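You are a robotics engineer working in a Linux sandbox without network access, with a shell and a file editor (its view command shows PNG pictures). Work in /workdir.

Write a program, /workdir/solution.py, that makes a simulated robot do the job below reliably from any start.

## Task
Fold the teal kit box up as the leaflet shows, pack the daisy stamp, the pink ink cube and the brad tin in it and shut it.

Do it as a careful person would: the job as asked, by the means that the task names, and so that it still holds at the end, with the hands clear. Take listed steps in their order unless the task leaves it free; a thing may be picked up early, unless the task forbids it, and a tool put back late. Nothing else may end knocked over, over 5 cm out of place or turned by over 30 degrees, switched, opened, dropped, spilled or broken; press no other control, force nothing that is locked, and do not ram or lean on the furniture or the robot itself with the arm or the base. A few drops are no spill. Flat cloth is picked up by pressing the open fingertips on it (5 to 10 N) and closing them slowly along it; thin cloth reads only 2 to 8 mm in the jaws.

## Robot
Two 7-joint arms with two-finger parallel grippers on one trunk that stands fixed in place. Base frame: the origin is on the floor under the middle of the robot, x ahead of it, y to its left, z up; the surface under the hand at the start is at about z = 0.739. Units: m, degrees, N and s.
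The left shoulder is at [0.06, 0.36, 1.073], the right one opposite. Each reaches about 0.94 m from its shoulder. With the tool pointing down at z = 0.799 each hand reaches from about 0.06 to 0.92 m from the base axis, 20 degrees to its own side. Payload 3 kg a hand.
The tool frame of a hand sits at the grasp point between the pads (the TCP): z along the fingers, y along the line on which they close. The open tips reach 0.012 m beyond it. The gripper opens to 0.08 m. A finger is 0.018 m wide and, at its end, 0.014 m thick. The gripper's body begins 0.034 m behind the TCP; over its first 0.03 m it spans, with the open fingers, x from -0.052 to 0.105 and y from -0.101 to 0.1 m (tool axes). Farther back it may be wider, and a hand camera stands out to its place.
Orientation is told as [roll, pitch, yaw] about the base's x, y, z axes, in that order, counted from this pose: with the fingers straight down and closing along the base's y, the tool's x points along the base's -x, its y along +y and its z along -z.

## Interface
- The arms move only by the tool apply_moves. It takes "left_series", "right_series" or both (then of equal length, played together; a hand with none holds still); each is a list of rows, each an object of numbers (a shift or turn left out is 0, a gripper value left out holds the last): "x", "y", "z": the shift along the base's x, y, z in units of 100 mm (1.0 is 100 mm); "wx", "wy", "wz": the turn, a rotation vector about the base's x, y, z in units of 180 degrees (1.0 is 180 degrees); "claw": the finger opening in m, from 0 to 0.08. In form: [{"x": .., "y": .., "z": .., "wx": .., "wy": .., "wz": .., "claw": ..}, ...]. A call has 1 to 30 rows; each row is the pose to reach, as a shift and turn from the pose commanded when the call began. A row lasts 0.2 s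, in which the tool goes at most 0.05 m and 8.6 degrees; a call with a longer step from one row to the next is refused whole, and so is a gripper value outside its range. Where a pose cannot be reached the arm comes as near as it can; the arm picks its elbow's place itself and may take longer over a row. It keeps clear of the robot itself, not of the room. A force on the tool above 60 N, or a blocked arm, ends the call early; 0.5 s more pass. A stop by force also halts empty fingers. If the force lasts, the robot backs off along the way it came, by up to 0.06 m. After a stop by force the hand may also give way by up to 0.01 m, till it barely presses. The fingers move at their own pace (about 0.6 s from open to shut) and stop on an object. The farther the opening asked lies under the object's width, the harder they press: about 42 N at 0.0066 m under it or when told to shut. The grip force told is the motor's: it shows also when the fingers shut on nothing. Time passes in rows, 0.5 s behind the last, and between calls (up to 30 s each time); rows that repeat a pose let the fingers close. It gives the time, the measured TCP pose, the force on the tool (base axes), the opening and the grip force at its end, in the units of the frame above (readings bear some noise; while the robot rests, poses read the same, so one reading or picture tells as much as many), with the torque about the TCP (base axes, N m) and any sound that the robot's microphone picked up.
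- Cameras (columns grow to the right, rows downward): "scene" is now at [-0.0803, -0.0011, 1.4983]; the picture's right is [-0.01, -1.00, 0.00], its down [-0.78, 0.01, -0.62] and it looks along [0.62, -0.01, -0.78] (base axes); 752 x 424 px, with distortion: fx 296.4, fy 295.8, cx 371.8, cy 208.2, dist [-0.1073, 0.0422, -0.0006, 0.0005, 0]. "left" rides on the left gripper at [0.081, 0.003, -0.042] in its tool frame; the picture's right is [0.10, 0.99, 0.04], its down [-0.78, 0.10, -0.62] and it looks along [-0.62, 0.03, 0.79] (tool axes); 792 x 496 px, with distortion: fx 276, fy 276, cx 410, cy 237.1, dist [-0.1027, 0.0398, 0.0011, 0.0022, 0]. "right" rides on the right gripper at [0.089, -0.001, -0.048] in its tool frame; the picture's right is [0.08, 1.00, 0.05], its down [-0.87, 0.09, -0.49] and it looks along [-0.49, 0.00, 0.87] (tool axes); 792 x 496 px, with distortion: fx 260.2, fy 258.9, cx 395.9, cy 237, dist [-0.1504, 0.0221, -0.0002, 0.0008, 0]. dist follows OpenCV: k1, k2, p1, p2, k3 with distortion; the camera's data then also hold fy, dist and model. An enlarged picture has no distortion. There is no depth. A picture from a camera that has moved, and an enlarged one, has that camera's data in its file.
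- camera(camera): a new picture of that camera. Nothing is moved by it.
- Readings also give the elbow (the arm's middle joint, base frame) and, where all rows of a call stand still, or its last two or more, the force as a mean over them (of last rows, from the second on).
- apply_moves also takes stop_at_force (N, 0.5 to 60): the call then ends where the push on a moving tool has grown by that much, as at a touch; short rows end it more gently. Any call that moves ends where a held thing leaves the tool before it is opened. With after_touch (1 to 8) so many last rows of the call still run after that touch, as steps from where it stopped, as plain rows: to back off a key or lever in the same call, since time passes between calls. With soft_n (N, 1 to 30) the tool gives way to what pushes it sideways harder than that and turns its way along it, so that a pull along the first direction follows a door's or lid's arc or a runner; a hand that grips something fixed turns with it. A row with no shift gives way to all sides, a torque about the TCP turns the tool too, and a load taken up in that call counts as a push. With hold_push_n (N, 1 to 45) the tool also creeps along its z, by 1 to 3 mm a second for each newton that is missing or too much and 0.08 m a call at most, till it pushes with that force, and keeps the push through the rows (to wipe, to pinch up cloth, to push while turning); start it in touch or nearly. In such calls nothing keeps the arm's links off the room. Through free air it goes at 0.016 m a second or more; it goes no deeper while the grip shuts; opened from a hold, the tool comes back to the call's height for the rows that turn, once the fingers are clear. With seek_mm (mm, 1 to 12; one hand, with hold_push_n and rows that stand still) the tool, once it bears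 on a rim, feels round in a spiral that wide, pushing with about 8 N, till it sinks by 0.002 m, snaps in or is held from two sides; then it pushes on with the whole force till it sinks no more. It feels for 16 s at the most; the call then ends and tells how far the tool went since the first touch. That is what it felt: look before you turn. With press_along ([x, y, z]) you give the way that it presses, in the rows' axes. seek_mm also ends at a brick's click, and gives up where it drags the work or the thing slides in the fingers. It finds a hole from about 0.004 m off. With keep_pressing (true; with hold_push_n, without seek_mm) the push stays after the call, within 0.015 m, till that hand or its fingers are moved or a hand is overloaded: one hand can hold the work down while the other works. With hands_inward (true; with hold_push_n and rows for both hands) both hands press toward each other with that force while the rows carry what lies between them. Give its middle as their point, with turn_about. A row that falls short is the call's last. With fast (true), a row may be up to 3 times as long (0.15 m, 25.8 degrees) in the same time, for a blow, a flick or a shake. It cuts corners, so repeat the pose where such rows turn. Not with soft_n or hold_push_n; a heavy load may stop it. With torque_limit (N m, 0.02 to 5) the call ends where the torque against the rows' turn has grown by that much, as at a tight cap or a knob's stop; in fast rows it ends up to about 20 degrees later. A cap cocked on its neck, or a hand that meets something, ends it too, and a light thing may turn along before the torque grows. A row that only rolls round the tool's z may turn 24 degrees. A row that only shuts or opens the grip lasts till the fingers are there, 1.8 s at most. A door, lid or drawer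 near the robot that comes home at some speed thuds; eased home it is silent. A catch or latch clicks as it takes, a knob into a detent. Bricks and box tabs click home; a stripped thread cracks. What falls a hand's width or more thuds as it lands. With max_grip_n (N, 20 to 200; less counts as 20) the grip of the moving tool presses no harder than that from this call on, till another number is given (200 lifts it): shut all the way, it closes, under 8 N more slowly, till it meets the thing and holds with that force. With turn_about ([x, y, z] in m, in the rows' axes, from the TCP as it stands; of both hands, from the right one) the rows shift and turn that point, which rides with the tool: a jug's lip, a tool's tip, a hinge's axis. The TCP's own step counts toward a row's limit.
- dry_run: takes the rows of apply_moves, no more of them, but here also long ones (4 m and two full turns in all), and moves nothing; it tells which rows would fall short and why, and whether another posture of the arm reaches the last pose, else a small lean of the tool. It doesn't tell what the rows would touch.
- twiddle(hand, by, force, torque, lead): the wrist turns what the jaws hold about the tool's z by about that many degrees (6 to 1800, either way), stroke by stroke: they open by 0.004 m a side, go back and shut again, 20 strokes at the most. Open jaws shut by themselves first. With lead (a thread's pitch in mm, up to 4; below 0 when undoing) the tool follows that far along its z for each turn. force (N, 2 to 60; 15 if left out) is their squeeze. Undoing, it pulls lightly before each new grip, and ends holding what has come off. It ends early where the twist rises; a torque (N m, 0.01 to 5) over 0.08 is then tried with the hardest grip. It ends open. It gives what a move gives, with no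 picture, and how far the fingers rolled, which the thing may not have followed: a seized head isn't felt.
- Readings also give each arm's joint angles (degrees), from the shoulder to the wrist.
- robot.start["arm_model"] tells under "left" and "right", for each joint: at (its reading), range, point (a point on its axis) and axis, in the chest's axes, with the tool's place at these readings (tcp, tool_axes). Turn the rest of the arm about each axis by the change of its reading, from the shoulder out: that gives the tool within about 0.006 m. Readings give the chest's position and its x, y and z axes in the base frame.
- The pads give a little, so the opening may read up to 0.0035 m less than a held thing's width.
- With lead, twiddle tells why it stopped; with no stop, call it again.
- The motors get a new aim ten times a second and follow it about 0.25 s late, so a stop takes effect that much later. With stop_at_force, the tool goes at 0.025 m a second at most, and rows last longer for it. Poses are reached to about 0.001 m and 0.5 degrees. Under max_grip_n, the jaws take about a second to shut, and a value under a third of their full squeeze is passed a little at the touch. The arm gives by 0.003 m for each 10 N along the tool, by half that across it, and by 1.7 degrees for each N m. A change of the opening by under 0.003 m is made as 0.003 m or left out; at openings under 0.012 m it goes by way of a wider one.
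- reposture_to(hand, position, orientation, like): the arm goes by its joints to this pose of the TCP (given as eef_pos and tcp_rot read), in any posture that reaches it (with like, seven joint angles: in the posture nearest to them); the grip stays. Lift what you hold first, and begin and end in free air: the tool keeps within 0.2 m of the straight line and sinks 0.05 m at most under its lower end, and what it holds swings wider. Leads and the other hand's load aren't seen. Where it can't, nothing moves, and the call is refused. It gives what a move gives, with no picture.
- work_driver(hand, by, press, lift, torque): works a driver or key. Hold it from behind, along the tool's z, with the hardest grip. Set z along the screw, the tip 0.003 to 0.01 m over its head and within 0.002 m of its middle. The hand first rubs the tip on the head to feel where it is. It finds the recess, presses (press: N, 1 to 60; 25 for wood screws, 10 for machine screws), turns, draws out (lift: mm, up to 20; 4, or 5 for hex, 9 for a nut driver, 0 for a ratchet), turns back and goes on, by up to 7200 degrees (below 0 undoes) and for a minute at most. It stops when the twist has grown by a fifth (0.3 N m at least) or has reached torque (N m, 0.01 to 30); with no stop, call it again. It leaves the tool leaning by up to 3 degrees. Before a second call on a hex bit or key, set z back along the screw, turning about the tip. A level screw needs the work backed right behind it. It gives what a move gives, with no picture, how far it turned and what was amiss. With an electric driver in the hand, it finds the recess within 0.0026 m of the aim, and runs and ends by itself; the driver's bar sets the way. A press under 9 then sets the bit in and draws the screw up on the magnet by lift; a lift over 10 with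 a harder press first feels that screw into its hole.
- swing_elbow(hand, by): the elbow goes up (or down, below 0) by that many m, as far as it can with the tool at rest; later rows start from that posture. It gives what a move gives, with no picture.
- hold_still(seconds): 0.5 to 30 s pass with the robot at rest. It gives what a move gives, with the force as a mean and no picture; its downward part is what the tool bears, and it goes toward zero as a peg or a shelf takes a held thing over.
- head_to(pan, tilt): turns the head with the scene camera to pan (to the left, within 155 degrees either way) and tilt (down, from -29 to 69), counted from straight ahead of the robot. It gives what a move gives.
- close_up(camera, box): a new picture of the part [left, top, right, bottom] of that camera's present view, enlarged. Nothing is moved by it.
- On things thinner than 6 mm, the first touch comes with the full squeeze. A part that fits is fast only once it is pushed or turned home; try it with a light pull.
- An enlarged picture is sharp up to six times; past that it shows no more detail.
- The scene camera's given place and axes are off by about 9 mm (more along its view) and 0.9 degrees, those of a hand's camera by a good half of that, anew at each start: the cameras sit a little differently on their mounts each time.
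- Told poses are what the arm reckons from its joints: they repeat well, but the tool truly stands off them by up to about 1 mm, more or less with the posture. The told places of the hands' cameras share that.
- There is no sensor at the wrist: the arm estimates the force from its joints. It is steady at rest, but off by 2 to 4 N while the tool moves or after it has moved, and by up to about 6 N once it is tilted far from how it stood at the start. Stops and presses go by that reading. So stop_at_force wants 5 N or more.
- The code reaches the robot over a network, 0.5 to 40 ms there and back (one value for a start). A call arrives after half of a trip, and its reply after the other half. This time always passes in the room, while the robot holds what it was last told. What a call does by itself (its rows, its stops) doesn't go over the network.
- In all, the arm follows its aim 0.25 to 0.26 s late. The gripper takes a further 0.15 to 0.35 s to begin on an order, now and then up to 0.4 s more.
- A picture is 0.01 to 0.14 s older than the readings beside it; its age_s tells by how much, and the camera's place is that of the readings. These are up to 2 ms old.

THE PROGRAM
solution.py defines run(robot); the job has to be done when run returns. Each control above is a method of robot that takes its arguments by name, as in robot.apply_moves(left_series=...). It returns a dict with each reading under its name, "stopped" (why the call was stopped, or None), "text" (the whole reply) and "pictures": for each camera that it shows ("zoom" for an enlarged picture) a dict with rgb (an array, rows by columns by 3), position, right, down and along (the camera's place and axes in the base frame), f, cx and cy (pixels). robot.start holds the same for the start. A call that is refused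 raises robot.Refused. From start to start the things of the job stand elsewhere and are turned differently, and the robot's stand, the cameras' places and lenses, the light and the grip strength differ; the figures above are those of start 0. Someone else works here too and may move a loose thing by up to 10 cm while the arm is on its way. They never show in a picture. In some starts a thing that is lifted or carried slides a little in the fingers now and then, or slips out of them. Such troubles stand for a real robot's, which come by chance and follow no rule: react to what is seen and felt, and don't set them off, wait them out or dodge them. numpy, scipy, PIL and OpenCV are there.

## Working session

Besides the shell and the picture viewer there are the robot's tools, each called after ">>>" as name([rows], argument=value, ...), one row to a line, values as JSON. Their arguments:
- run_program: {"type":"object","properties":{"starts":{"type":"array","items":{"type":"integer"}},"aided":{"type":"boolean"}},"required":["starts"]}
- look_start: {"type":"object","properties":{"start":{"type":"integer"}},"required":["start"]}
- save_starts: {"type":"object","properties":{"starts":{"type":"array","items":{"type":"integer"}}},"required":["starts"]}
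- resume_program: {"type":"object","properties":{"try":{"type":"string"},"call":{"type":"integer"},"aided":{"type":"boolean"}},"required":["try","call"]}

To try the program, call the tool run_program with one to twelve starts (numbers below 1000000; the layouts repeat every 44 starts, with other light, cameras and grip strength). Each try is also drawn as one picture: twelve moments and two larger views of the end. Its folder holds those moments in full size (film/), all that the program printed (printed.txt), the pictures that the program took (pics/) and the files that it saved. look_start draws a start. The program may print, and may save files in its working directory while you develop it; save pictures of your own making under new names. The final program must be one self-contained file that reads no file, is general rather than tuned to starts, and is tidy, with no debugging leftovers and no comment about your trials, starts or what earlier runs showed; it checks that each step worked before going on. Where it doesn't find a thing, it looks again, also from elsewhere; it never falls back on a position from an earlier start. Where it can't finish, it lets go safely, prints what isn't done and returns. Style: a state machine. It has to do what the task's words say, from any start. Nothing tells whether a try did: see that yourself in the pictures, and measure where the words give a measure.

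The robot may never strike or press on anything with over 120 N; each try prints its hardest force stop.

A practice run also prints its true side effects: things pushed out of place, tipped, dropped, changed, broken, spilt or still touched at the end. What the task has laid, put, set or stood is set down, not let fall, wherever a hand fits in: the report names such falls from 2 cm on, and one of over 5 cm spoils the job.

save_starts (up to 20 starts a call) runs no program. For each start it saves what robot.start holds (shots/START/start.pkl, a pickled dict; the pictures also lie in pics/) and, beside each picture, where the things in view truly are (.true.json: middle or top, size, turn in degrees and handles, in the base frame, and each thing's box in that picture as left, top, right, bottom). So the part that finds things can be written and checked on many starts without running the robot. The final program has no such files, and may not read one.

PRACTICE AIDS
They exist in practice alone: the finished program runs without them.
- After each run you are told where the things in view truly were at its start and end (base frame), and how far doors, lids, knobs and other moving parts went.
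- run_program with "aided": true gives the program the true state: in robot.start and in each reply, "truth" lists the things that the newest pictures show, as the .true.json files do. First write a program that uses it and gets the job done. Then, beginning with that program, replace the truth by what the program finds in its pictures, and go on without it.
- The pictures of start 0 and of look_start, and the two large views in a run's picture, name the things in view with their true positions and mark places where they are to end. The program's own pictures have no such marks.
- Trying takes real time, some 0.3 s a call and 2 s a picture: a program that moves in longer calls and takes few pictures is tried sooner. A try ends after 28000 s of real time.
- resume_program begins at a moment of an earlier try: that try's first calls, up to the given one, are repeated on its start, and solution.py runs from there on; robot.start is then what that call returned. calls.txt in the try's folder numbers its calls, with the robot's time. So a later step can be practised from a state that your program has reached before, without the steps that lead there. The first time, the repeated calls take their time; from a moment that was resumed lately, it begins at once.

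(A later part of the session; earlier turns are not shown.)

>>> run_program(starts=[833834,253871,98332,347726,674471,451193,517313,251076,40,41,42,43])

```text
start 833834: the program ran to its end; ended at 1040 s after 569 calls; force stops 0; side effects: none; picture: runs/062_start833834/film.png
truly, at the start (base frame, m): teal kit box middle [0.533, -0.119, 0.751], turned 178.0 degrees; daisy stamp middle [0.407, 0.123, 0.765], turned -128.0 degrees; teal kit box inside top [0.533, -0.12, 0.753], turned 178.0 degrees; pink ink cube middle [0.482, 0.132, 0.765], turned 78.0 degrees; brad tin middle [0.546, 0.188, 0.765], turned -52.0 degrees; teal kit box left side middle [0.644, -0.122, 0.751], turned to -0.0 degrees (shut 90.0, open 0.0); teal kit box left back ear middle [0.641, -0.217, 0.751], turned to 0.0 degrees (shut 90.0, open 0.0); kit goods board middle [0.487, 0.148, 0.752], turned 114.0 degrees; teal kit box left front ear middle [0.647, -0.024, 0.751], turned to -0.0 degrees (shut 90.0, open 0.0); teal kit box back wall middle [0.53, -0.215, 0.751], turned to -0.0 degrees (shut 90.0, open 0.0); kit box leaflet middle [0.927, -0.174, 0.882], turned -89.0 degrees; teal kit box left lid wing middle [0.628, -0.312, 0.751], turned to 0.0 degrees (shut 90.0, open 0.0); teal kit box front wall middle [0.536, -0.022, 0.751], turned to -0.0 degrees (shut 90.0, open 0.0); teal kit box wall top middle [0.536, 0.005, 0.751], turned to -0.0 degrees (shut 90.0, open 0.0); teal kit box lid middle [0.527, -0.306, 0.751], turned to 0.0 degrees (shut 90.0, open 0.0); teal kit box inner wall middle [0.537, 0.033, 0.751], turned to -0.0 degrees (shut 90.0, open 0.0)
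truly, at the end (base frame, m): teal kit box middle [0.477, -0.106, 0.751], turned -180.0 degrees; teal kit box back wall middle [0.477, -0.179, 0.776], turned to 87.4 degrees (shut 90.0, open 0.0); teal kit box lid middle [0.477, -0.113, 0.8], turned to 93.0 degrees (shut 90.0, open 0.0); kit goods board middle [0.487, 0.148, 0.752], turned 114.0 degrees; teal kit box left lid wing middle [0.56, -0.11, 0.781], turned to 88.8 degrees (shut 90.0, open 0.0); teal kit box right lid wing middle [0.395, -0.11, 0.781], turned to 88.2 degrees (shut 90.0, open 0.0); teal kit box left side middle [0.564, -0.106, 0.776], turned to 89.7 degrees (shut 90.0, open 0.0); teal kit box right side middle [0.391, -0.106, 0.776], turned to 89.7 degrees (shut 90.0, open 0.0)
truly, parts that move: teal kit box left side turns from 90 (shut) to 0 (open) degrees: -0 at the start, -0 to 136.2 on the way, 89.7 at the end; teal kit box left back ear turns from 90 (shut) to 0 (open) degrees: 0 at the start, -3.6 to 146.5 on the way, 89.4 at the end; teal kit box left front ear turns from 90 (shut) to 0 (open) degrees: -0 at the start, -3.6 to 147.3 on the way, 89.6 at the end; teal kit box back wall turns from 90 (shut) to 0 (open) degrees: -0 at the start, -1 to 90.5 on the way, 87.4 at the end; teal kit box left lid wing turns from 90 (shut) to 0 (open) degrees: 0 at the start, 0 to 151.4 on the way, 88.8 at the end; teal kit box front wall turns from 90 (shut) to 0 (open) degrees: -0 at the start, -1.2 to 90.6 on the way, 89.4 at the end; teal kit box wall top turns from 90 (shut) to 0 (open) degrees: -0 at the start, -0 to 98.3 on the way, 94.1 at the end; teal kit box lid turns from 90 (shut) to 0 (open) degrees: 0 at the start, -0.7 to 93 on the way, 93 at the end
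The box is folded, packed and shut.

start 253871: the program ran to its end; ended at 1048 s after 568 calls; force stops 1, the hardest at 64 N; side effects: none; picture: runs/062_start253871/film.png
truly, at the start (base frame, m): teal kit box middle [0.596, -0.132, 0.751], turned -167.0 degrees; daisy stamp middle [0.433, 0.1, 0.765], turned -39.0 degrees; teal kit box inside top [0.596, -0.134, 0.752], turned -167.0 degrees; pink ink cube middle [0.439, 0.197, 0.766], turned -37.0 degrees; brad tin middle [0.473, 0.27, 0.765], turned 76.0 degrees; teal kit box right side middle [0.488, -0.158, 0.751], turned to 0.0 degrees (shut 90.0, open 0.0); teal kit box right back ear middle [0.51, -0.251, 0.751], turned to 0.0 degrees (shut 90.0, open 0.0); teal kit box right front ear middle [0.465, -0.063, 0.751], turned to -0.0 degrees (shut 90.0, open 0.0); kit goods board middle [0.454, 0.184, 0.752], turned 162.0 degrees; teal kit box back wall middle [0.618, -0.226, 0.751], turned to -0.0 degrees (shut 90.0, open 0.0); teal kit box front wall middle [0.574, -0.038, 0.751], turned to -0.0 degrees (shut 90.0, open 0.0); teal kit box wall top middle [0.567, -0.011, 0.751], turned to -0.0 degrees (shut 90.0, open 0.0); teal kit box right lid wing middle [0.542, -0.34, 0.751], turned to 0.0 degrees (shut 90.0, open 0.0); teal kit box inner wall middle [0.561, 0.016, 0.751], turned to -0.0 degrees (shut 90.0, open 0.0); teal kit box lid middle [0.639, -0.314, 0.751], turned to 0.0 degrees (shut 90.0, open 0.0); teal kit box left side middle [0.704, -0.106, 0.751], turned to -0.0 degrees (shut 90.0, open 0.0)
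truly, at the end (base frame, m): teal kit box middle [0.476, -0.072, 0.751], turned -180.0 degrees; kit goods board middle [0.454, 0.184, 0.752], turned 162.0 degrees; teal kit box back wall middle [0.476, -0.144, 0.775], turned to 87.4 degrees (shut 90.0, open 0.0); teal kit box lid middle [0.476, -0.079, 0.799], turned to 93.1 degrees (shut 90.0, open 0.0)
truly, parts that move: teal kit box right side turns from 90 (shut) to 0 (open) degrees: 0 at the start, 0 to 136.8 on the way, 89.3 at the end; teal kit box right back ear turns from 90 (shut) to 0 (open) degrees: 0 at the start, -4.7 to 146.9 on the way, 89.4 at the end; teal kit box right front ear turns from 90 (shut) to 0 (open) degrees: -0 at the start, -4.8 to 143.8 on the way, 89.6 at the end; teal kit box back wall turns from 90 (shut) to 0 (open) degrees: -0 at the start, -4.2 to 90.5 on the way, 87.4 at the end; teal kit box front wall turns from 90 (shut) to 0 (open) degrees: -0 at the start, -0 to 90.6 on the way, 89.4 at the end; teal kit box wall top turns from 90 (shut) to 0 (open) degrees: -0 at the start, -0 to 98.2 on the way, 87 at the end; teal kit box right lid wing turns from 90 (shut) to 0 (open) degrees: 0 at the start, 0 to 150.3 on the way, 88.3 at the end; teal kit box inner wall turns from 90 (shut) to 0 (open) degrees: -0 at the start, -0.4 to 106.2 on the way, 92.2 at the end
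Setback in the state act: stopped in row 11 (left hand): the force on the tool passed its limit at 64 N (the readings are from after the stop); the commanded pose is now the measured one
The box is folded, packed and shut.

start 98332: the program ran to its end; ended at 1082 s after 600 calls; force stops 1, the hardest at 60 N; side effects: none; picture: runs/062_start98332/film.png
truly, at the start (base frame, m): teal kit box middle [0.596, -0.191, 0.741], turned -175.0 degrees; daisy stamp middle [0.639, 0.058, 0.755], turned -83.0 degrees; teal kit box inside top [0.596, -0.193, 0.743], turned -175.0 degrees; pink ink cube middle [0.674, 0.14, 0.755], turned -16.0 degrees; brad tin middle [0.73, 0.176, 0.755], turned -36.0 degrees; teal kit box right back ear middle [0.495, -0.297, 0.741], turned to 0.0 degrees (shut 90.0, open 0.0); teal kit box right side middle [0.486, -0.202, 0.741], turned to 0.0 degrees (shut 90.0, open 0.0); teal kit box right lid wing middle [0.514, -0.39, 0.741], turned to 0.0 degrees (shut 90.0, open 0.0); teal kit box back wall middle [0.605, -0.287, 0.741], turned to -0.0 degrees (shut 90.0, open 0.0); teal kit box lid middle [0.614, -0.378, 0.741], turned to 0.0 degrees (shut 90.0, open 0.0); teal kit box right front ear middle [0.477, -0.105, 0.741], turned to -0.0 degrees (shut 90.0, open 0.0); teal kit box front wall middle [0.587, -0.095, 0.741], turned to -0.0 degrees (shut 90.0, open 0.0); teal kit box lid flap middle [0.622, -0.464, 0.741], turned to 0.0 degrees (shut 90.0, open 0.0); teal kit box left back ear middle [0.716, -0.276, 0.741], turned to 0.0 degrees (shut 90.0, open 0.0); teal kit box left lid wing middle [0.714, -0.371, 0.741], turned to 0.0 degrees (shut 90.0, open 0.0); teal kit box wall top middle [0.585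, -0.068, 0.741], turned to -0.0 degrees (shut 90.0, open 0.0)
truly, at the end (base frame, m): teal kit box middle [0.55, -0.089, 0.741], turned -180.0 degrees; teal kit box back wall middle [0.55, -0.162, 0.766], turned to 87.4 degrees (shut 90.0, open 0.0); teal kit box lid middle [0.55, -0.096, 0.789], turned to 93.2 degrees (shut 90.0, open 0.0); teal kit box right lid wing middle [0.467, -0.094, 0.771], turned to 88.7 degrees (shut 90.0, open 0.0); teal kit box right side middle [0.463, -0.089, 0.766], turned to 89.3 degrees (shut 90.0, open 0.0)
truly, parts that move: teal kit box right back ear turns from 90 (shut) to 0 (open) degrees: 0 at the start, -5.6 to 147.1 on the way, 89.4 at the end; teal kit box right side turns from 90 (shut) to 0 (open) degrees: 0 at the start, 0 to 137.3 on the way, 89.3 at the end; teal kit box right lid wing turns from 90 (shut) to 0 (open) degrees: 0 at the start, 0 to 150.8 on the way, 88.7 at the end; teal kit box back wall turns from 90 (shut) to 0 (open) degrees: -0 at the start, -1.5 to 90.5 on the way, 87.4 at the end; teal kit box lid turns from 90 (shut) to 0 (open) degrees: 0 at the start, -1.1 to 93.2 on the way, 93.2 at the end; teal kit box right front ear turns from 90 (shut) to 0 (open) degrees: -0 at the start, -5.7 to 144.4 on the way, 89.6 at the end; teal kit box front wall turns from 90 (shut) to 0 (open) degrees: -0 at the start, -1.2 to 90.6 on the way, 89.4 at the end; teal kit box lid flap turns from 90 (shut) to 0 (open) degrees: 0 at the start, 0 to 104.7 on the way, 86.5 at the end
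Setback in the state act: stopped in row 3 (right hand): the force on the tool passed its limit at 60 N (the readings are from after the stop); the commanded pose is now the measured one
The box is folded, packed and shut.

start 347726: the program ran to its end; ended at 1056 s after 581 calls; force stops 1, the hardest at 60 N; side effects: none; picture: runs/062_start347726/film.png
truly, at the start (base frame, m): teal kit box middle [0.435, -0.191, 0.745], turned -76.0 degrees; daisy stamp middle [0.548, 0.082, 0.759], turned -108.0 degrees; teal kit box inside top [0.437, -0.19, 0.747], turned -76.0 degrees; pink ink cube middle [0.519, 0.148, 0.759], turned 127.0 degrees; brad tin middle [0.499, 0.202, 0.759], turned -102.0 degrees; teal kit box right back ear middle [0.554, -0.276, 0.745], turned to 0.0 degrees (shut 90.0, open 0.0); teal kit box right side middle [0.461, -0.299, 0.745], turned to -0.0 degrees (shut 90.0, open 0.0); teal kit box back wall middle [0.529, -0.168, 0.745], turned to -0.0 degrees (shut 90.0, open 0.0); teal kit box right lid wing middle [0.644, -0.244, 0.745], turned to 0.0 degrees (shut 90.0, open 0.0); teal kit box lid middle [0.617, -0.147, 0.745], turned to 0.0 degrees (shut 90.0, open 0.0); kit goods board middle [0.538, 0.147, 0.747], turned -152.0 degrees; teal kit box right front ear middle [0.367, -0.322, 0.745], turned to -0.0 degrees (shut 90.0, open 0.0); teal kit box front wall middle [0.342, -0.213, 0.745], turned to -0.0 degrees (shut 90.0, open 0.0); teal kit box left back ear middle [0.502, -0.06, 0.745], turned to 0.0 degrees (shut 90.0, open 0.0); teal kit box left side middle [0.409, -0.083, 0.745], turned to -0.0 degrees (shut 90.0, open 0.0); teal kit box wall top middle [0.315, -0.22, 0.745], turned to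 -0.0 degrees (shut 90.0, open 0.0)
truly, at the end (base frame, m): teal kit box middle [0.475, -0.103, 0.745], turned 180.0 degrees; teal kit box back wall middle [0.474, -0.176, 0.77], turned to 87.4 degrees (shut 90.0, open 0.0); teal kit box lid middle [0.475, -0.11, 0.793], turned to 93.2 degrees (shut 90.0, open 0.0); kit goods board middle [0.538, 0.147, 0.747], turned -152.0 degrees; teal kit box left lid wing middle [0.557, -0.108, 0.775], turned to 88.5 degrees (shut 90.0, open 0.0); teal kit box right lid wing middle [0.392, -0.107, 0.775], turned to 89.5 degrees (shut 90.0, open 0.0); teal kit box left side middle [0.561, -0.104, 0.77], turned to 89.3 degrees (shut 90.0, open 0.0); teal kit box right side middle [0.388, -0.103, 0.77], turned to 89.3 degrees (shut 90.0, open 0.0)
truly, parts that move: teal kit box right back ear turns from 90 (shut) to 0 (open) degrees: 0 at the start, -5.8 to 146 on the way, 89.4 at the end; teal kit box right side turns from 90 (shut) to 0 (open) degrees: -0 at the start, -0 to 137.4 on the way, 89.3 at the end; teal kit box back wall turns from 90 (shut) to 0 (open) degrees: -0 at the start, -0.3 to 90.5 on the way, 87.4 at the end; teal kit box right lid wing turns from 90 (shut) to 0 (open) degrees: 0 at the start, 0 to 152.4 on the way, 89.5 at the end; teal kit box lid turns from 90 (shut) to 0 (open) degrees: 0 at the start, -1 to 93.2 on the way, 93.2 at the end; teal kit box right front ear turns from 90 (shut) to 0 (open) degrees: -0 at the start, -5.9 to 145.2 on the way, 89.6 at the end; teal kit box front wall turns from 90 (shut) to 0 (open) degrees: -0 at the start, -1 to 90.6 on the way, 89.4 at the end; teal kit box left back ear turns from 90 (shut) to 0 (open) degrees: 0 at the start, -2.2 to 145.6 on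 the way, 89.4 at the end
Setback in the state act: stopped in row 8 (right hand): the force on the tool passed its limit at 60 N (the readings are from after the stop); the commanded pose is now the measured one
The box is folded, packed and shut.

start 674471: the program ran to its end; ended at 1053 s after 562 calls; force stops 0; side effects: none; picture: runs/062_start674471/film.png
truly, at the start (base frame, m): teal kit box middle [0.417, -0.126, 0.747], turned -176.0 degrees; daisy stamp middle [0.508, 0.198, 0.761], turned 34.0 degrees; teal kit box inside top [0.417, -0.127, 0.749], turned -176.0 degrees; pink ink cube middle [0.564, 0.146, 0.761], turned 177.0 degrees; brad tin middle [0.608, 0.09, 0.761], turned -152.0 degrees; kit goods board middle [0.558, 0.152, 0.749], turned 56.0 degrees; teal kit box left back ear middle [0.534, -0.213, 0.747], turned to 0.0 degrees (shut 90.0, open 0.0); teal kit box left side middle [0.527, -0.118, 0.747], turned to -0.0 degrees (shut 90.0, open 0.0); teal kit box left lid wing middle [0.531, -0.308, 0.747], turned to 0.0 degrees (shut 90.0, open 0.0); teal kit box inner wall middle [0.405, 0.025, 0.747], turned to -0.0 degrees (shut 90.0, open 0.0); teal kit box left front ear middle [0.52, -0.02, 0.747], turned to -0.0 degrees (shut 90.0, open 0.0); teal kit box back wall middle [0.424, -0.222, 0.747], turned to -0.0 degrees (shut 90.0, open 0.0); teal kit box wall top middle [0.407, -0.002, 0.747], turned to -0.0 degrees (shut 90.0, open 0.0); kit box leaflet middle [0.912, -0.065, 0.878], turned -74.0 degrees; teal kit box lid middle [0.43, -0.312, 0.747], turned to 0.0 degrees (shut 90.0, open 0.0); teal kit box front wall middle [0.41, -0.03, 0.747], turned to -0.0 degrees (shut 90.0, open 0.0)
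truly, at the end (base frame, m): teal kit box middle [0.476, -0.074, 0.747], turned -180.0 degrees; teal kit box back wall middle [0.477, -0.147, 0.772], turned to 87.4 degrees (shut 90.0, open 0.0); teal kit box right back ear middle [0.418, -0.143, 0.772], turned to 89.4 degrees (shut 90.0, open 0.0); kit goods board middle [0.558, 0.152, 0.749], turned 56.0 degrees; teal kit box lid middle [0.476, -0.081, 0.796], turned to 93.0 degrees (shut 90.0, open 0.0)
truly, parts that move: teal kit box left back ear turns from 90 (shut) to 0 (open) degrees: 0 at the start, -5.5 to 145.4 on the way, 89.4 at the end; teal kit box left side turns from 90 (shut) to 0 (open) degrees: -0 at the start, -0 to 137.2 on the way, 89.3 at the end; teal kit box left lid wing turns from 90 (shut) to 0 (open) degrees: 0 at the start, 0 to 150.2 on the way, 88.1 at the end; teal kit box inner wall turns from 90 (shut) to 0 (open) degrees: -0 at the start, -0 to 103.8 on the way, 88.4 at the end; teal kit box left front ear turns from 90 (shut) to 0 (open) degrees: -0 at the start, -5.5 to 147.1 on the way, 89.6 at the end; teal kit box back wall turns from 90 (shut) to 0 (open) degrees: -0 at the start, -7.1 to 90.5 on the way, 87.4 at the end; teal kit box wall top turns from 90 (shut) to 0 (open) degrees: -0 at the start, -0 to 97.4 on the way, 90.8 at the end; teal kit box lid turns from 90 (shut) to 0 (open) degrees: 0 at the start, -0.3 to 93 on the way, 93 at the end
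Setback in the state act: the daisy stamp slipped out of the fingers
The box is folded, packed and shut.

start 451193: the program ran to its end; ended at 1020 s after 547 calls; force stops 0; side effects: none; picture: runs/062_start451193/film.png
truly, at the start (base frame, m): teal kit box middle [0.505, -0.032, 0.751], turned -88.0 degrees; daisy stamp middle [0.418, 0.217, 0.765], turned -20.0 degrees; teal kit box inside top [0.507, -0.032, 0.752], turned -88.0 degrees; pink ink cube middle [0.412, 0.287, 0.766], turned 36.0 degrees; brad tin middle [0.438, 0.399, 0.765], turned 20.0 degrees; teal kit box front wall middle [0.409, -0.036, 0.751], turned to -0.0 degrees (shut 90.0, open 0.0); teal kit box right side middle [0.51, -0.143, 0.751], turned to 0.0 degrees (shut 90.0, open 0.0); teal kit box wall top middle [0.381, -0.038, 0.751], turned to -0.0 degrees (shut 90.0, open 0.0); teal kit box right front ear middle [0.412, -0.147, 0.751], turned to -0.0 degrees (shut 90.0, open 0.0); teal kit box back wall middle [0.601, -0.028, 0.751], turned to -0.0 degrees (shut 90.0, open 0.0); teal kit box inner wall middle [0.354, -0.039, 0.751], turned to -0.0 degrees (shut 90.0, open 0.0); teal kit box left side middle [0.5, 0.079, 0.751], turned to -0.0 degrees (shut 90.0, open 0.0); teal kit box right back ear middle [0.605, -0.139, 0.751], turned to 0.0 degrees (shut 90.0, open 0.0); teal kit box left front ear middle [0.403, 0.074, 0.751], turned to -0.0 degrees (shut 90.0, open 0.0); teal kit box left back ear middle [0.596, 0.083, 0.751], turned to 0.0 degrees (shut 90.0, open 0.0); kit goods board middle [0.423, 0.299, 0.752], turned 165.0 degrees
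truly, at the end (base frame, m): teal kit box middle [0.475, -0.031, 0.751], turned -180.0 degrees; kit goods board middle [0.423, 0.299, 0.752], turned 165.0 degrees; teal kit box back wall middle [0.475, -0.104, 0.776], turned to 87.4 degrees (shut 90.0, open 0.0)
truly, parts that move: teal kit box front wall turns from 90 (shut) to 0 (open) degrees: -0 at the start, -0.9 to 90.6 on the way, 89.4 at the end; teal kit box right side turns from 90 (shut) to 0 (open) degrees: 0 at the start, 0 to 137 on the way, 89.3 at the end; teal kit box wall top turns from 90 (shut) to 0 (open) degrees: -0 at the start, -0 to 97.9 on the way, 90.7 at the end; teal kit box right front ear turns from 90 (shut) to 0 (open) degrees: -0 at the start, -5.1 to 145.8 on the way, 89.6 at the end; teal kit box back wall turns from 90 (shut) to 0 (open) degrees: -0 at the start, -1.8 to 90.5 on the way, 87.4 at the end; teal kit box inner wall turns from 90 (shut) to 0 (open) degrees: -0 at the start, -0.3 to 107.3 on the way, 88.4 at the end; teal kit box left side turns from 90 (shut) to 0 (open) degrees: -0 at the start, -0 to 136.8 on the way, 89.3 at the end; teal kit box right back ear turns from 90 (shut) to 0 (open) degrees: 0 at the start, -5.1 to 146.2 on the way, 89.4 at the end
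The box is folded, packed and shut.

start 517313: the program ran to its end; ended at 1039 s after 561 calls; force stops 0; side effects: none; picture: runs/062_start517313/film.png
truly, at the start (base frame, m): teal kit box middle [0.531, -0.117, 0.743], turned 149.0 degrees; daisy stamp middle [0.389, 0.159, 0.757], turned -40.0 degrees; teal kit box inside top [0.53, -0.119, 0.744], turned 149.0 degrees; pink ink cube middle [0.487, 0.141, 0.756], turned -60.0 degrees; brad tin middle [0.548, 0.145, 0.756], turned 65.0 degrees; teal kit box back wall middle [0.482, -0.2, 0.743], turned to -0.0 degrees (shut 90.0, open 0.0); teal kit box right side middle [0.435, -0.061, 0.743], turned to 0.0 degrees (shut 90.0, open 0.0); teal kit box front wall middle [0.58, -0.034, 0.743], turned to -0.0 degrees (shut 90.0, open 0.0); teal kit box right back ear middle [0.387, -0.143, 0.743], turned to 0.0 degrees (shut 90.0, open 0.0); teal kit box left side middle [0.626, -0.174, 0.743], turned to -0.0 degrees (shut 90.0, open 0.0); teal kit box wall top middle [0.594, -0.01, 0.743], turned to -0.0 degrees (shut 90.0, open 0.0); teal kit box right front ear middle [0.485, 0.023, 0.743], turned to -0.0 degrees (shut 90.0, open 0.0); kit goods board middle [0.474, 0.158, 0.744], turned 89.0 degrees; teal kit box left back ear middle [0.578, -0.256, 0.743], turned to 0.0 degrees (shut 90.0, open 0.0); teal kit box lid middle [0.435, -0.278, 0.743], turned to 0.0 degrees (shut 90.0, open 0.0); teal kit box inner wall middle [0.608, 0.013, 0.743], turned to -0.0 degrees (shut 90.0, open 0.0)
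truly, at the end (base frame, m): teal kit box middle [0.48, -0.106, 0.743], turned -179.0 degrees; teal kit box back wall middle [0.481, -0.179, 0.767], turned to 87.4 degrees (shut 90.0, open 0.0); kit goods board middle [0.474, 0.158, 0.744], turned 89.0 degrees; teal kit box lid middle [0.48, -0.113, 0.791], turned to 93.2 degrees (shut 90.0, open 0.0); teal kit box right lid wing middle [0.397, -0.111, 0.772], turned to 88.4 degrees (shut 90.0, open 0.0); teal kit box left lid wing middle [0.563, -0.109, 0.772], turned to 87.8 degrees (shut 90.0, open 0.0); teal kit box right side middle [0.393, -0.107, 0.767], turned to 89.6 degrees (shut 90.0, open 0.0); teal kit box left side middle [0.566, -0.105, 0.767], turned to 89.6 degrees (shut 90.0, open 0.0)
truly, parts that move: teal kit box back wall turns from 90 (shut) to 0 (open) degrees: -0 at the start, -3.9 to 90.5 on the way, 87.4 at the end; teal kit box right side turns from 90 (shut) to 0 (open) degrees: 0 at the start, 0 to 136.8 on the way, 89.6 at the end; teal kit box front wall turns from 90 (shut) to 0 (open) degrees: -0 at the start, -0 to 90.6 on the way, 89.4 at the end; teal kit box right back ear turns from 90 (shut) to 0 (open) degrees: 0 at the start, -4.7 to 148.8 on the way, 89.4 at the end; teal kit box left side turns from 90 (shut) to 0 (open) degrees: -0 at the start, -0 to 136.3 on the way, 89.6 at the end; teal kit box wall top turns from 90 (shut) to 0 (open) degrees: -0 at the start, -0 to 97.1 on the way, 93.4 at the end; teal kit box right front ear turns from 90 (shut) to 0 (open) degrees: -0 at the start, -4.8 to 148.1 on the way, 89.6 at the end; teal kit box left back ear turns from 90 (shut) to 0 (open) degrees: 0 at the start, -3.6 to 147.3 on the way, 89.4 at the end
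The box is folded, packed and shut.

start 251076: the program ran to its end; ended at 927 s after 502 calls; force stops 0; side effects: none; picture: runs/062_start251076/film.png
truly, at the start (base frame, m): teal kit box middle [0.464, -0.176, 0.746], turned -70.0 degrees; daisy stamp middle [0.54, 0.079, 0.76], turned 107.0 degrees; teal kit box inside top [0.465, -0.175, 0.748], turned -70.0 degrees; pink ink cube middle [0.484, 0.022, 0.76], turned -5.0 degrees; brad tin middle [0.384, 0.046, 0.76], turned 76.0 degrees; teal kit box right back ear middle [0.592, -0.246, 0.746], turned to 0.0 degrees (shut 90.0, open 0.0); teal kit box right side middle [0.502, -0.28, 0.746], turned to -0.0 degrees (shut 90.0, open 0.0); teal kit box back wall middle [0.554, -0.142, 0.746], turned to -0.0 degrees (shut 90.0, open 0.0); teal kit box right lid wing middle [0.677, -0.204, 0.746], turned to 0.0 degrees (shut 90.0, open 0.0); teal kit box right front ear middle [0.411, -0.314, 0.746], turned to -0.0 degrees (shut 90.0, open 0.0); kit goods board middle [0.479, 0.048, 0.748], turned -82.0 degrees; teal kit box lid middle [0.639, -0.11, 0.746], turned to -0.0 degrees (shut 90.0, open 0.0); teal kit box front wall middle [0.373, -0.209, 0.746], turned to -0.0 degrees (shut 90.0, open 0.0); teal kit box wall top middle [0.347, -0.219, 0.746], turned to -0.0 degrees (shut 90.0, open 0.0); teal kit box left lid wing middle [0.607, -0.015, 0.746], turned to 0.0 degrees (shut 90.0, open 0.0); teal kit box left back ear middle [0.515, -0.038, 0.746], turned to 0.0 degrees (shut 90.0, open 0.0)
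truly, at the end (base frame, m): teal kit box middle [0.4, -0.133, 0.746], turned -100.0 degrees; teal kit box right lid wing middle [0.389, -0.215, 0.776], turned to 88.7 degrees (shut 90.0, open 0.0); teal kit box right back ear middle [0.457, -0.204, 0.771], turned to 89.4 degrees (shut 90.0, open 0.0); teal kit box right side middle [0.384, -0.219, 0.771], turned to 89.4 degrees (shut 90.0, open 0.0); teal kit box back wall middle [0.472, -0.146, 0.771], turned to 87.5 degrees (shut 90.0, open 0.0); teal kit box lid middle [0.407, -0.135, 0.794], turned to 93.6 degrees (shut 90.0, open 0.0); teal kit box wall top middle [0.333, -0.121, 0.795], turned to 91.6 degrees (shut 90.0, open 0.0); teal kit box lid flap middle [0.341, -0.122, 0.773], turned to 86.1 degrees (shut 90.0, open 0.0); teal kit box inner wall middle [0.336, -0.122, 0.771], turned to 87.5 degrees (shut 90.0, open 0.0); teal kit box front wall middle [0.329, -0.12, 0.771], turned to 89.4 degrees (shut 90.0, open 0.0); teal kit box left back ear middle [0.478, -0.087, 0.771], turned to 89.4 degrees (shut 90.0, open 0.0)
truly, parts that move: teal kit box right back ear turns from 90 (shut) to 0 (open) degrees: 0 at the start, -6 to 146.9 on the way, 89.4 at the end; teal kit box right side turns from 90 (shut) to 0 (open) degrees: -0 at the start, -0 to 137.5 on the way, 89.4 at the end; teal kit box back wall turns from 90 (shut) to 0 (open) degrees: -0 at the start, -1.2 to 90.5 on the way, 87.5 at the end; teal kit box right lid wing turns from 90 (shut) to 0 (open) degrees: 0 at the start, 0 to 150.8 on the way, 88.7 at the end; teal kit box right front ear turns from 90 (shut) to 0 (open) degrees: -0 at the start, -6.1 to 144.3 on the way, 89.6 at the end; teal kit box lid turns from 90 (shut)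 to 0 (open) degrees: -0 at the start, -0.2 to 93.6 on the way, 93.6 at the end; teal kit box front wall turns from 90 (shut) to 0 (open) degrees: -0 at the start, -0 to 90.6 on the way, 89.4 at the end; teal kit box wall top turns from 90 (shut) to 0 (open) degrees: -0 at the start, -0 to 97.2 on the way, 91.6 at the end
The box is folded, packed and shut.

start 40: the program ran to its end; ended at 1011 s after 554 calls; force stops 0; side effects: none; picture: runs/062_start40/film.png
truly, at the start (base frame, m): teal kit box middle [0.479, -0.109, 0.735], turned -55.0 degrees; daisy stamp middle [0.49, 0.146, 0.749], turned 159.0 degrees; teal kit box inside top [0.48, -0.108, 0.736], turned -55.0 degrees; pink ink cube middle [0.39, 0.143, 0.749], turned -103.0 degrees; brad tin middle [0.331, 0.181, 0.749], turned 9.0 degrees; teal kit box right side middle [0.543, -0.2, 0.735], turned to 0.0 degrees (shut 90.0, open 0.0); teal kit box back wall middle [0.558, -0.054, 0.735], turned to -0.0 degrees (shut 90.0, open 0.0); teal kit box right back ear middle [0.621, -0.145, 0.735], turned to 0.0 degrees (shut 90.0, open 0.0); teal kit box front wall middle [0.4, -0.164, 0.735], turned to -0.0 degrees (shut 90.0, open 0.0); teal kit box right front ear middle [0.463, -0.256, 0.735], turned to -0.0 degrees (shut 90.0, open 0.0); teal kit box wall top middle [0.377, -0.18, 0.735], turned to -0.0 degrees (shut 90.0, open 0.0); teal kit box left side middle [0.415, -0.018, 0.735], turned to -0.0 degrees (shut 90.0, open 0.0); teal kit box inner wall middle [0.355, -0.196, 0.735], turned to -0.0 degrees (shut 90.0, open 0.0); teal kit box left back ear middle [0.493, 0.037, 0.735], turned to 0.0 degrees (shut 90.0, open 0.0); teal kit box lid middle [0.632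, -0.001, 0.735], turned to 0.0 degrees (shut 90.0, open 0.0); teal kit box right lid wing middle [0.692, -0.082, 0.735], turned to 0.0 degrees (shut 90.0, open 0.0)
truly, at the end (base frame, m): teal kit box middle [0.475, -0.076, 0.735], turned -180.0 degrees; teal kit box back wall middle [0.476, -0.149, 0.759], turned to 87.4 degrees (shut 90.0, open 0.0); kit goods board middle [0.413, 0.156, 0.736], turned -106.0 degrees; teal kit box lid middle [0.475, -0.083, 0.783], turned to 93.0 degrees (shut 90.0, open 0.0)
truly, parts that move: teal kit box right side turns from 90 (shut) to 0 (open) degrees: 0 at the start, 0 to 137.1 on the way, 89.5 at the end; teal kit box back wall turns from 90 (shut) to 0 (open) degrees: -0 at the start, -1.5 to 90.5 on the way, 87.4 at the end; teal kit box right back ear turns from 90 (shut) to 0 (open) degrees: 0 at the start, -5.2 to 147.1 on the way, 89.4 at the end; teal kit box front wall turns from 90 (shut) to 0 (open) degrees: -0 at the start, -1.2 to 90.6 on the way, 89.4 at the end; teal kit box right front ear turns from 90 (shut) to 0 (open) degrees: -0 at the start, -5.2 to 144.2 on the way, 89.6 at the end; teal kit box wall top turns from 90 (shut) to 0 (open) degrees: -0 at the start, -0 to 98 on the way, 92.7 at the end; teal kit box left side turns from 90 (shut) to 0 (open) degrees: -0 at the start, -0 to 136.1 on the way, 89.5 at the end; teal kit box inner wall turns from 90 (shut) to 0 (open) degrees: -0 at the start, -1.5 to 108.5 on the way, 86.5 at the end
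The box is folded, packed and shut.

start 41: the program ran to its end; ended at 1024 s after 561 calls; force stops 0; side effects: none; picture: runs/062_start41/film.png
truly, at the start (base frame, m): teal kit box middle [0.428, -0.019, 0.732], turned -102.0 degrees; daisy stamp middle [0.324, 0.237, 0.746], turned 71.0 degrees; teal kit box inside top [0.43, -0.019, 0.734], turned -102.0 degrees; pink ink cube middle [0.397, 0.221, 0.746], turned 31.0 degrees; brad tin middle [0.479, 0.178, 0.746], turned 108.0 degrees; teal kit box right lid wing middle [0.593, -0.157, 0.732], turned to 0.0 degrees (shut 90.0, open 0.0); teal kit box lid middle [0.611, -0.058, 0.732], turned to 0.0 degrees (shut 90.0, open 0.0); teal kit box lid flap middle [0.696, -0.077, 0.732], turned to 0.0 degrees (shut 90.0, open 0.0); teal kit box right back ear middle [0.498, -0.147, 0.732], turned to 0.0 degrees (shut 90.0, open 0.0); teal kit box back wall middle [0.522, -0.039, 0.732], turned to -0.0 degrees (shut 90.0, open 0.0); teal kit box left lid wing middle [0.636, 0.039, 0.732], turned to 0.0 degrees (shut 90.0, open 0.0); teal kit box left back ear middle [0.545, 0.07, 0.732], turned to 0.0 degrees (shut 90.0, open 0.0); teal kit box right side middle [0.405, -0.127, 0.732], turned to 0.0 degrees (shut 90.0, open 0.0); kit box leaflet middle [0.937, -0.045, 0.863], turned -83.0 degrees; kit goods board middle [0.398, 0.201, 0.734], turned 68.0 degrees; teal kit box left side middle [0.452, 0.09, 0.732], turned to -0.0 degrees (shut 90.0, open 0.0)
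truly, at the end (base frame, m): teal kit box middle [0.476, -0.06, 0.732], turned 180.0 degrees; daisy stamp middle [0.324, 0.237, 0.746], turned 71.0 degrees; teal kit box inside top [0.476, -0.062, 0.734], turned 180.0 degrees; pink ink cube middle [0.397, 0.221, 0.746], turned 31.0 degrees; brad tin middle [0.479, 0.178, 0.746], turned 108.0 degrees; teal kit box lid flap middle [0.476, -0.274, 0.864], turned to 55.8 degrees (shut 90.0, open 0.0); teal kit box lid middle [0.476, -0.223, 0.803], turned to -0.1 degrees (shut 90.0, open 0.0); teal kit box left lid wing middle [0.559, -0.214, 0.82], turned to 88.6 degrees (shut 90.0, open 0.0); teal kit box right lid wing middle [0.394, -0.214, 0.82], turned to 90.2 degrees (shut 90.0, open 0.0); kit goods board middle [0.398, 0.201, 0.734], turned 68.0 degrees; teal kit box back wall middle [0.476, -0.151, 0.747], turned to 38.0 degrees (shut 90.0, open 0.0); teal kit box left back ear middle [0.536, -0.13, 0.757], turned to 86.1 degrees (shut 90.0, open 0.0); teal kit box right back ear middle [0.417, -0.13, 0.757], turned to 86.4 degrees (shut 90.0, open 0.0)
truly, parts that move: teal kit box right lid wing turns from 90 (shut) to 0 (open) degrees: 0 at the start, 0 to 152.1 on the way, 90.2 at the end; teal kit box lid turns from 90 (shut) to 0 (open) degrees: 0 at the start, -0.6 to 1.1 on the way, -0.1 at the end; teal kit box lid flap turns from 90 (shut) to 0 (open) degrees: 0 at the start, 0 to 96.7 on the way, 55.8 at the end; teal kit box right back ear turns from 90 (shut) to 0 (open) degrees: 0 at the start, -5.6 to 147.4 on the way, 86.4 at the end; teal kit box back wall turns from 90 (shut) to 0 (open) degrees: -0 at the start, -1.5 to 85.9 on the way, 38 at the end; teal kit box left lid wing turns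 from 90 (shut) to 0 (open) degrees: 0 at the start, 0 to 149.5 on the way, 88.6 at the end; teal kit box left back ear turns from 90 (shut) to 0 (open) degrees: 0 at the start, -4.8 to 147.6 on the way, 86.1 at the end; teal kit box right side turns from 90 (shut) to 0 (open) degrees: 0 at the start, 0 to 137.2 on the way, 89.3 at the end
Setback in the state act: a pose was out of reach
Setback in the state act: a pose was out of reach
Setback in the state act: a pose was out of reach
Setback in the state act: a pose was out of reach
Setback in the state act: a pose was out of reach
Setback in the state act: a pose was out of reach
Not done: pack the daisy stamp, pack the pink ink cube, pack the brad tin, shut the lid.

start 42: the program ran to its end; ended at 1042 s after 576 calls; force stops 0; side effects: none; picture: runs/062_start42/film.png
truly, at the start (base frame, m): teal kit box middle [0.493, -0.039, 0.741], turned -95.0 degrees; daisy stamp middle [0.456, 0.155, 0.755], turned -76.0 degrees; teal kit box inside top [0.495, -0.039, 0.742], turned -95.0 degrees; pink ink cube middle [0.403, 0.155, 0.756], turned -84.0 degrees; brad tin middle [0.322, 0.17, 0.755], turned 31.0 degrees; teal kit box right back ear middle [0.578, -0.158, 0.741], turned to 0.0 degrees (shut 90.0, open 0.0); teal kit box right side middle [0.483, -0.149, 0.741], turned to 0.0 degrees (shut 90.0, open 0.0); teal kit box right lid wing middle [0.673, -0.156, 0.741], turned to 0.0 degrees (shut 90.0, open 0.0); teal kit box back wall middle [0.589, -0.047, 0.741], turned to -0.0 degrees (shut 90.0, open 0.0); kit goods board middle [0.387, 0.172, 0.742], turned -95.0 degrees; teal kit box lid middle [0.679, -0.055, 0.741], turned to 0.0 degrees (shut 90.0, open 0.0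); teal kit box right front ear middle [0.386, -0.141, 0.741], turned to -0.0 degrees (shut 90.0, open 0.0); teal kit box left side middle [0.503, 0.072, 0.741], turned to 0.0 degrees (shut 90.0, open 0.0); teal kit box left front ear middle [0.406, 0.081, 0.741], turned to -0.0 degrees (shut 90.0, open 0.0); teal kit box left back ear middle [0.598, 0.063, 0.741], turned to 0.0 degrees (shut 90.0, open 0.0); teal kit box lid flap middle [0.766, -0.063, 0.741], turned to 0.0 degrees (shut 90.0, open 0.0)
truly, at the end (base frame, m): teal kit box middle [0.475, -0.06, 0.741], turned -180.0 degrees; kit goods board middle [0.387, 0.172, 0.742], turned -95.0 degrees; teal kit box back wall middle [0.475, -0.133, 0.765], turned to 87.4 degrees (shut 90.0, open 0.0); teal kit box lid middle [0.475, -0.067, 0.789], turned to 93.2 degrees (shut 90.0, open 0.0)
truly, parts that move: teal kit box right back ear turns from 90 (shut) to 0 (open) degrees: 0 at the start, -5.6 to 146.1 on the way, 89.4 at the end; teal kit box right side turns from 90 (shut) to 0 (open) degrees: 0 at the start, 0 to 137.3 on the way, 89.3 at the end; teal kit box right lid wing turns from 90 (shut) to 0 (open) degrees: 0 at the start, 0 to 151 on the way, 88.3 at the end; teal kit box back wall turns from 90 (shut) to 0 (open) degrees: -0 at the start, -1.8 to 90.5 on the way, 87.4 at the end; teal kit box lid turns from 90 (shut) to 0 (open) degrees: 0 at the start, -0.6 to 93.2 on the way, 93.2 at the end; teal kit box right front ear turns from 90 (shut) to 0 (open) degrees: -0 at the start, -5.7 to 147.2 on the way, 89.6 at the end; teal kit box left side turns from 90 (shut) to 0 (open) degrees: 0 at the start, 0 to 135.3 on the way, 89.3 at the end; teal kit box left front ear turns from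 90 (shut) to 0 (open) degrees: -0 at the start, -1.9 to 148.3 on the way, 89.6 at the end
Setback in the state act: the fingers did not close squarely on the brad tin
The box is folded, packed and shut.

start 43: the program ran to its end; ended at 1012 s after 554 calls; force stops 0; side effects: none; picture: runs/062_start43/film.png
truly, at the start (base frame, m): teal kit box middle [0.497, -0.142, 0.739], turned -130.0 degrees; daisy stamp middle [0.649, 0.086, 0.753], turned -5.0 degrees; teal kit box inside top [0.498, -0.143, 0.74], turned -130.0 degrees; pink ink cube middle [0.612, 0.147, 0.752], turned -93.0 degrees; brad tin middle [0.591, 0.225, 0.753], turned -178.0 degrees; teal kit box lid middle [0.639, -0.263, 0.739], turned to 0.0 degrees (shut 90.0, open 0.0); kit goods board middle [0.608, 0.142, 0.74], turned -157.0 degrees; teal kit box lid flap middle [0.705, -0.319, 0.739], turned to 0.0 degrees (shut 90.0, open 0.0); teal kit box right lid wing middle [0.577, -0.342, 0.739], turned to 0.0 degrees (shut 90.0, open 0.0); teal kit box back wall middle [0.57, -0.204, 0.739], turned to -0.0 degrees (shut 90.0, open 0.0); teal kit box left lid wing middle [0.707, -0.189, 0.739], turned to 0.0 degrees (shut 90.0, open 0.0); teal kit box right back ear middle [0.498, -0.289, 0.739], turned to 0.0 degrees (shut 90.0, open 0.0); teal kit box left back ear middle [0.642, -0.12, 0.739], turned to 0.0 degrees (shut 90.0, open 0.0); teal kit box right side middle [0.425, -0.227, 0.739], turned to 0.0 degrees (shut 90.0, open 0.0); teal kit box left side middle [0.569, -0.057, 0.739], turned to -0.0 degrees (shut 90.0, open 0.0); teal kit box left front ear middle [0.494, 0.006, 0.739], turned to -0.0 degrees (shut 90.0, open 0.0)
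truly, at the end (base frame, m): teal kit box middle [0.475, -0.092, 0.739], turned 180.0 degrees; teal kit box back wall middle [0.475, -0.164, 0.763], turned to 87.4 degrees (shut 90.0, open 0.0); teal kit box lid middle [0.475, -0.099, 0.787], turned to 93.2 degrees (shut 90.0, open 0.0); kit goods board middle [0.609, 0.142, 0.74], turned -157.0 degrees; teal kit box left lid wing middle [0.558, -0.096, 0.768], turned to 88.4 degrees (shut 90.0, open 0.0); teal kit box right lid wing middle [0.393, -0.096, 0.768], turned to 88.4 degrees (shut 90.0, open 0.0); teal kit box left side middle [0.562, -0.092, 0.763], turned to 89.7 degrees (shut 90.0, open 0.0); teal kit box right side middle [0.388, -0.091, 0.763], turned to 89.7 degrees (shut 90.0, open 0.0)
truly, parts that move: teal kit box lid turns from 90 (shut) to 0 (open) degrees: 0 at the start, -1.1 to 93.2 on the way, 93.2 at the end; teal kit box lid flap turns from 90 (shut) to 0 (open) degrees: 0 at the start, 0 to 105.7 on the way, 86.4 at the end; teal kit box right lid wing turns from 90 (shut) to 0 (open) degrees: 0 at the start, 0 to 150 on the way, 88.4 at the end; teal kit box back wall turns from 90 (shut) to 0 (open) degrees: -0 at the start, -0.5 to 90.5 on the way, 87.4 at the end; teal kit box left lid wing turns from 90 (shut) to 0 (open) degrees: 0 at the start, 0 to 150 on the way, 88.4 at the end; teal kit box right back ear turns from 90 (shut) to 0 (open) degrees: 0 at the start, -4.8 to 146.5 on the way, 89.4 at the end; teal kit box left back ear turns from 90 (shut) to 0 (open) degrees: 0 at the start, -1.7 to 147.4 on the way, 89.4 at the end; teal kit box right side turns from 90 (shut) to 0 (open) degrees: 0 at the start, 0 to 136.9 on the way, 89.7 at the end
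The box is folded, packed and shut.
```

```bash
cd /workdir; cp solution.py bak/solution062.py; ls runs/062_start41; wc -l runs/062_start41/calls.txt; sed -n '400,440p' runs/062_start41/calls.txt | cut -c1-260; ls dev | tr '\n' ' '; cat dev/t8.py
```

```text
calls.txt
film
film.png
pics
printed.txt
solution.py
561 runs/062_start41/calls.txt
400 740.3 s apply_moves
401 741.6 s apply_moves
402 742.7 s apply_moves
403 745.6 s reposture_to
404 747.5 s apply_moves
405 749.8 s apply_moves
406 751.3 s apply_moves
407 752.3 s hold_still
408 752.4 s camera
409 754.6 s apply_moves
410 757.9 s apply_moves
411 762.3 s apply_moves
412 763.6 s apply_moves
413 764.9 s apply_moves
414 770.1 s apply_moves
415 778.6 s hold_still
416 781.7 s apply_moves
417 783.4 s apply_moves
418 785.7 s reposture_to
419 788.5 s reposture_to
420 789.8 s apply_moves
421 790.8 s hold_still
422 790.8 s close_up
423 790.9 s camera
424 790.9 s camera
425 792.2 s apply_moves
426 794.7 s reposture_to
427 797.9 s reposture_to
428 798.8 s apply_moves
429 799.8 s hold_still
430 799.8 s camera
431 802.1 s apply_moves
432 803.4 s apply_moves
433 807.6 s apply_moves
434 811.9 s apply_moves
435 813.2 s apply_moves
436 815.3 s apply_moves
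437 816.9 s apply_moves
438 820.5 s reposture_to
439 823.2 s reposture_to
440 824.6 s apply_moves
box.py c_arms_old.py cl.py e1.py e2.py e3.py e4.py e5.py e6.py ed.py ends.py hook.py ik.py ikf.py lib.py m.png m.py m041.py mock.py mock2.py rooms.pkl steps.py t1.py t10.py t11.py t12.py t13.py t14.py t15.py t16.py t17.py t18.py t19.py t2.py t20.py t21.py t3.py t4.py t5.py t6.py t7.py t8.py t9.py u.py x_goods.py import sys; sys.path.insert(0,'/workdir/dev'); A=sys.argv[1:]; sys.argv=sys.argv[:1]
from mock2 import *
import time
for n in map(int,A):
    m=Mock(n); m.room=ROOMS[n]; job=G['Job'](m); job.box=dict(m.room['box']); T=job.table=G['Table'].__new__(G['Table']); vars(T).update(m.room); T.things=[T.board]; T.wall=(T.end[0],T.end[1]+30); job.arms.wall=T.wall; m.worst={}
    job.box.update({k:90 for k in G['PANELS']},back=40,lid=0,flap=55,x=400,y=-100,yaw=-105); job.box.update(zip(G['PLACE'],job.way_to(G['PACK_SITE'])[-1]))
    job.view=lambda *a:None; TT=truth(n); job.park('left','right')
    def find(v,k,near,reach):
        t=TT[k]; c=job.ground(np.array(t['centre'])*1000) if reach>20 else near; s=np.array(t['size'])*1000; sh=G['disc'](s[0]) if 'tin' in k else G['oblong'](*s[:2])
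        return G['Found'](1,c,t['yaw'],c+sh@G['rz'](t['yaw']).T)
    G['find_good']=find; out=[]; cg=job.choose_grasp
    def choose(k):
        g=cg(k); job.arms.gap=lambda h:g.width-4; s=job.slot(k,g); out.append(f"cam{G['bearing'](g.pose[1][:,0]):.0f} w{g.width:.0f} r{job.room(k,g._replace(outline=g.outline/9),g.pose):.0f} s{job.local(s)[0][0]:.0f}/{job.room(k,g,s):.0f}"); TT[k]['yaw2']=TT[k]['yaw']+G['bearing'](s[1][:,0])-G['bearing'](g.pose[1][:,0]); return g
    job.choose_grasp=choose; sd=job.set_down
    def setd(k,*a): TT[k]['yaw']=TT[k]['yaw2']; return sd(k,*a)
    job.set_down=setd; t0=time.time()
    for k in G['GOODS']:
        m.worst={}
        try: job.pack(k)
        except G['Setback'] as e: out.append(str(e))
        out+=[f'[{q} {v[0]} {v[1]}]' for q,v in m.worst.items() if v[0]<LIM[q]]
    print(n,' | '.join(out))
```

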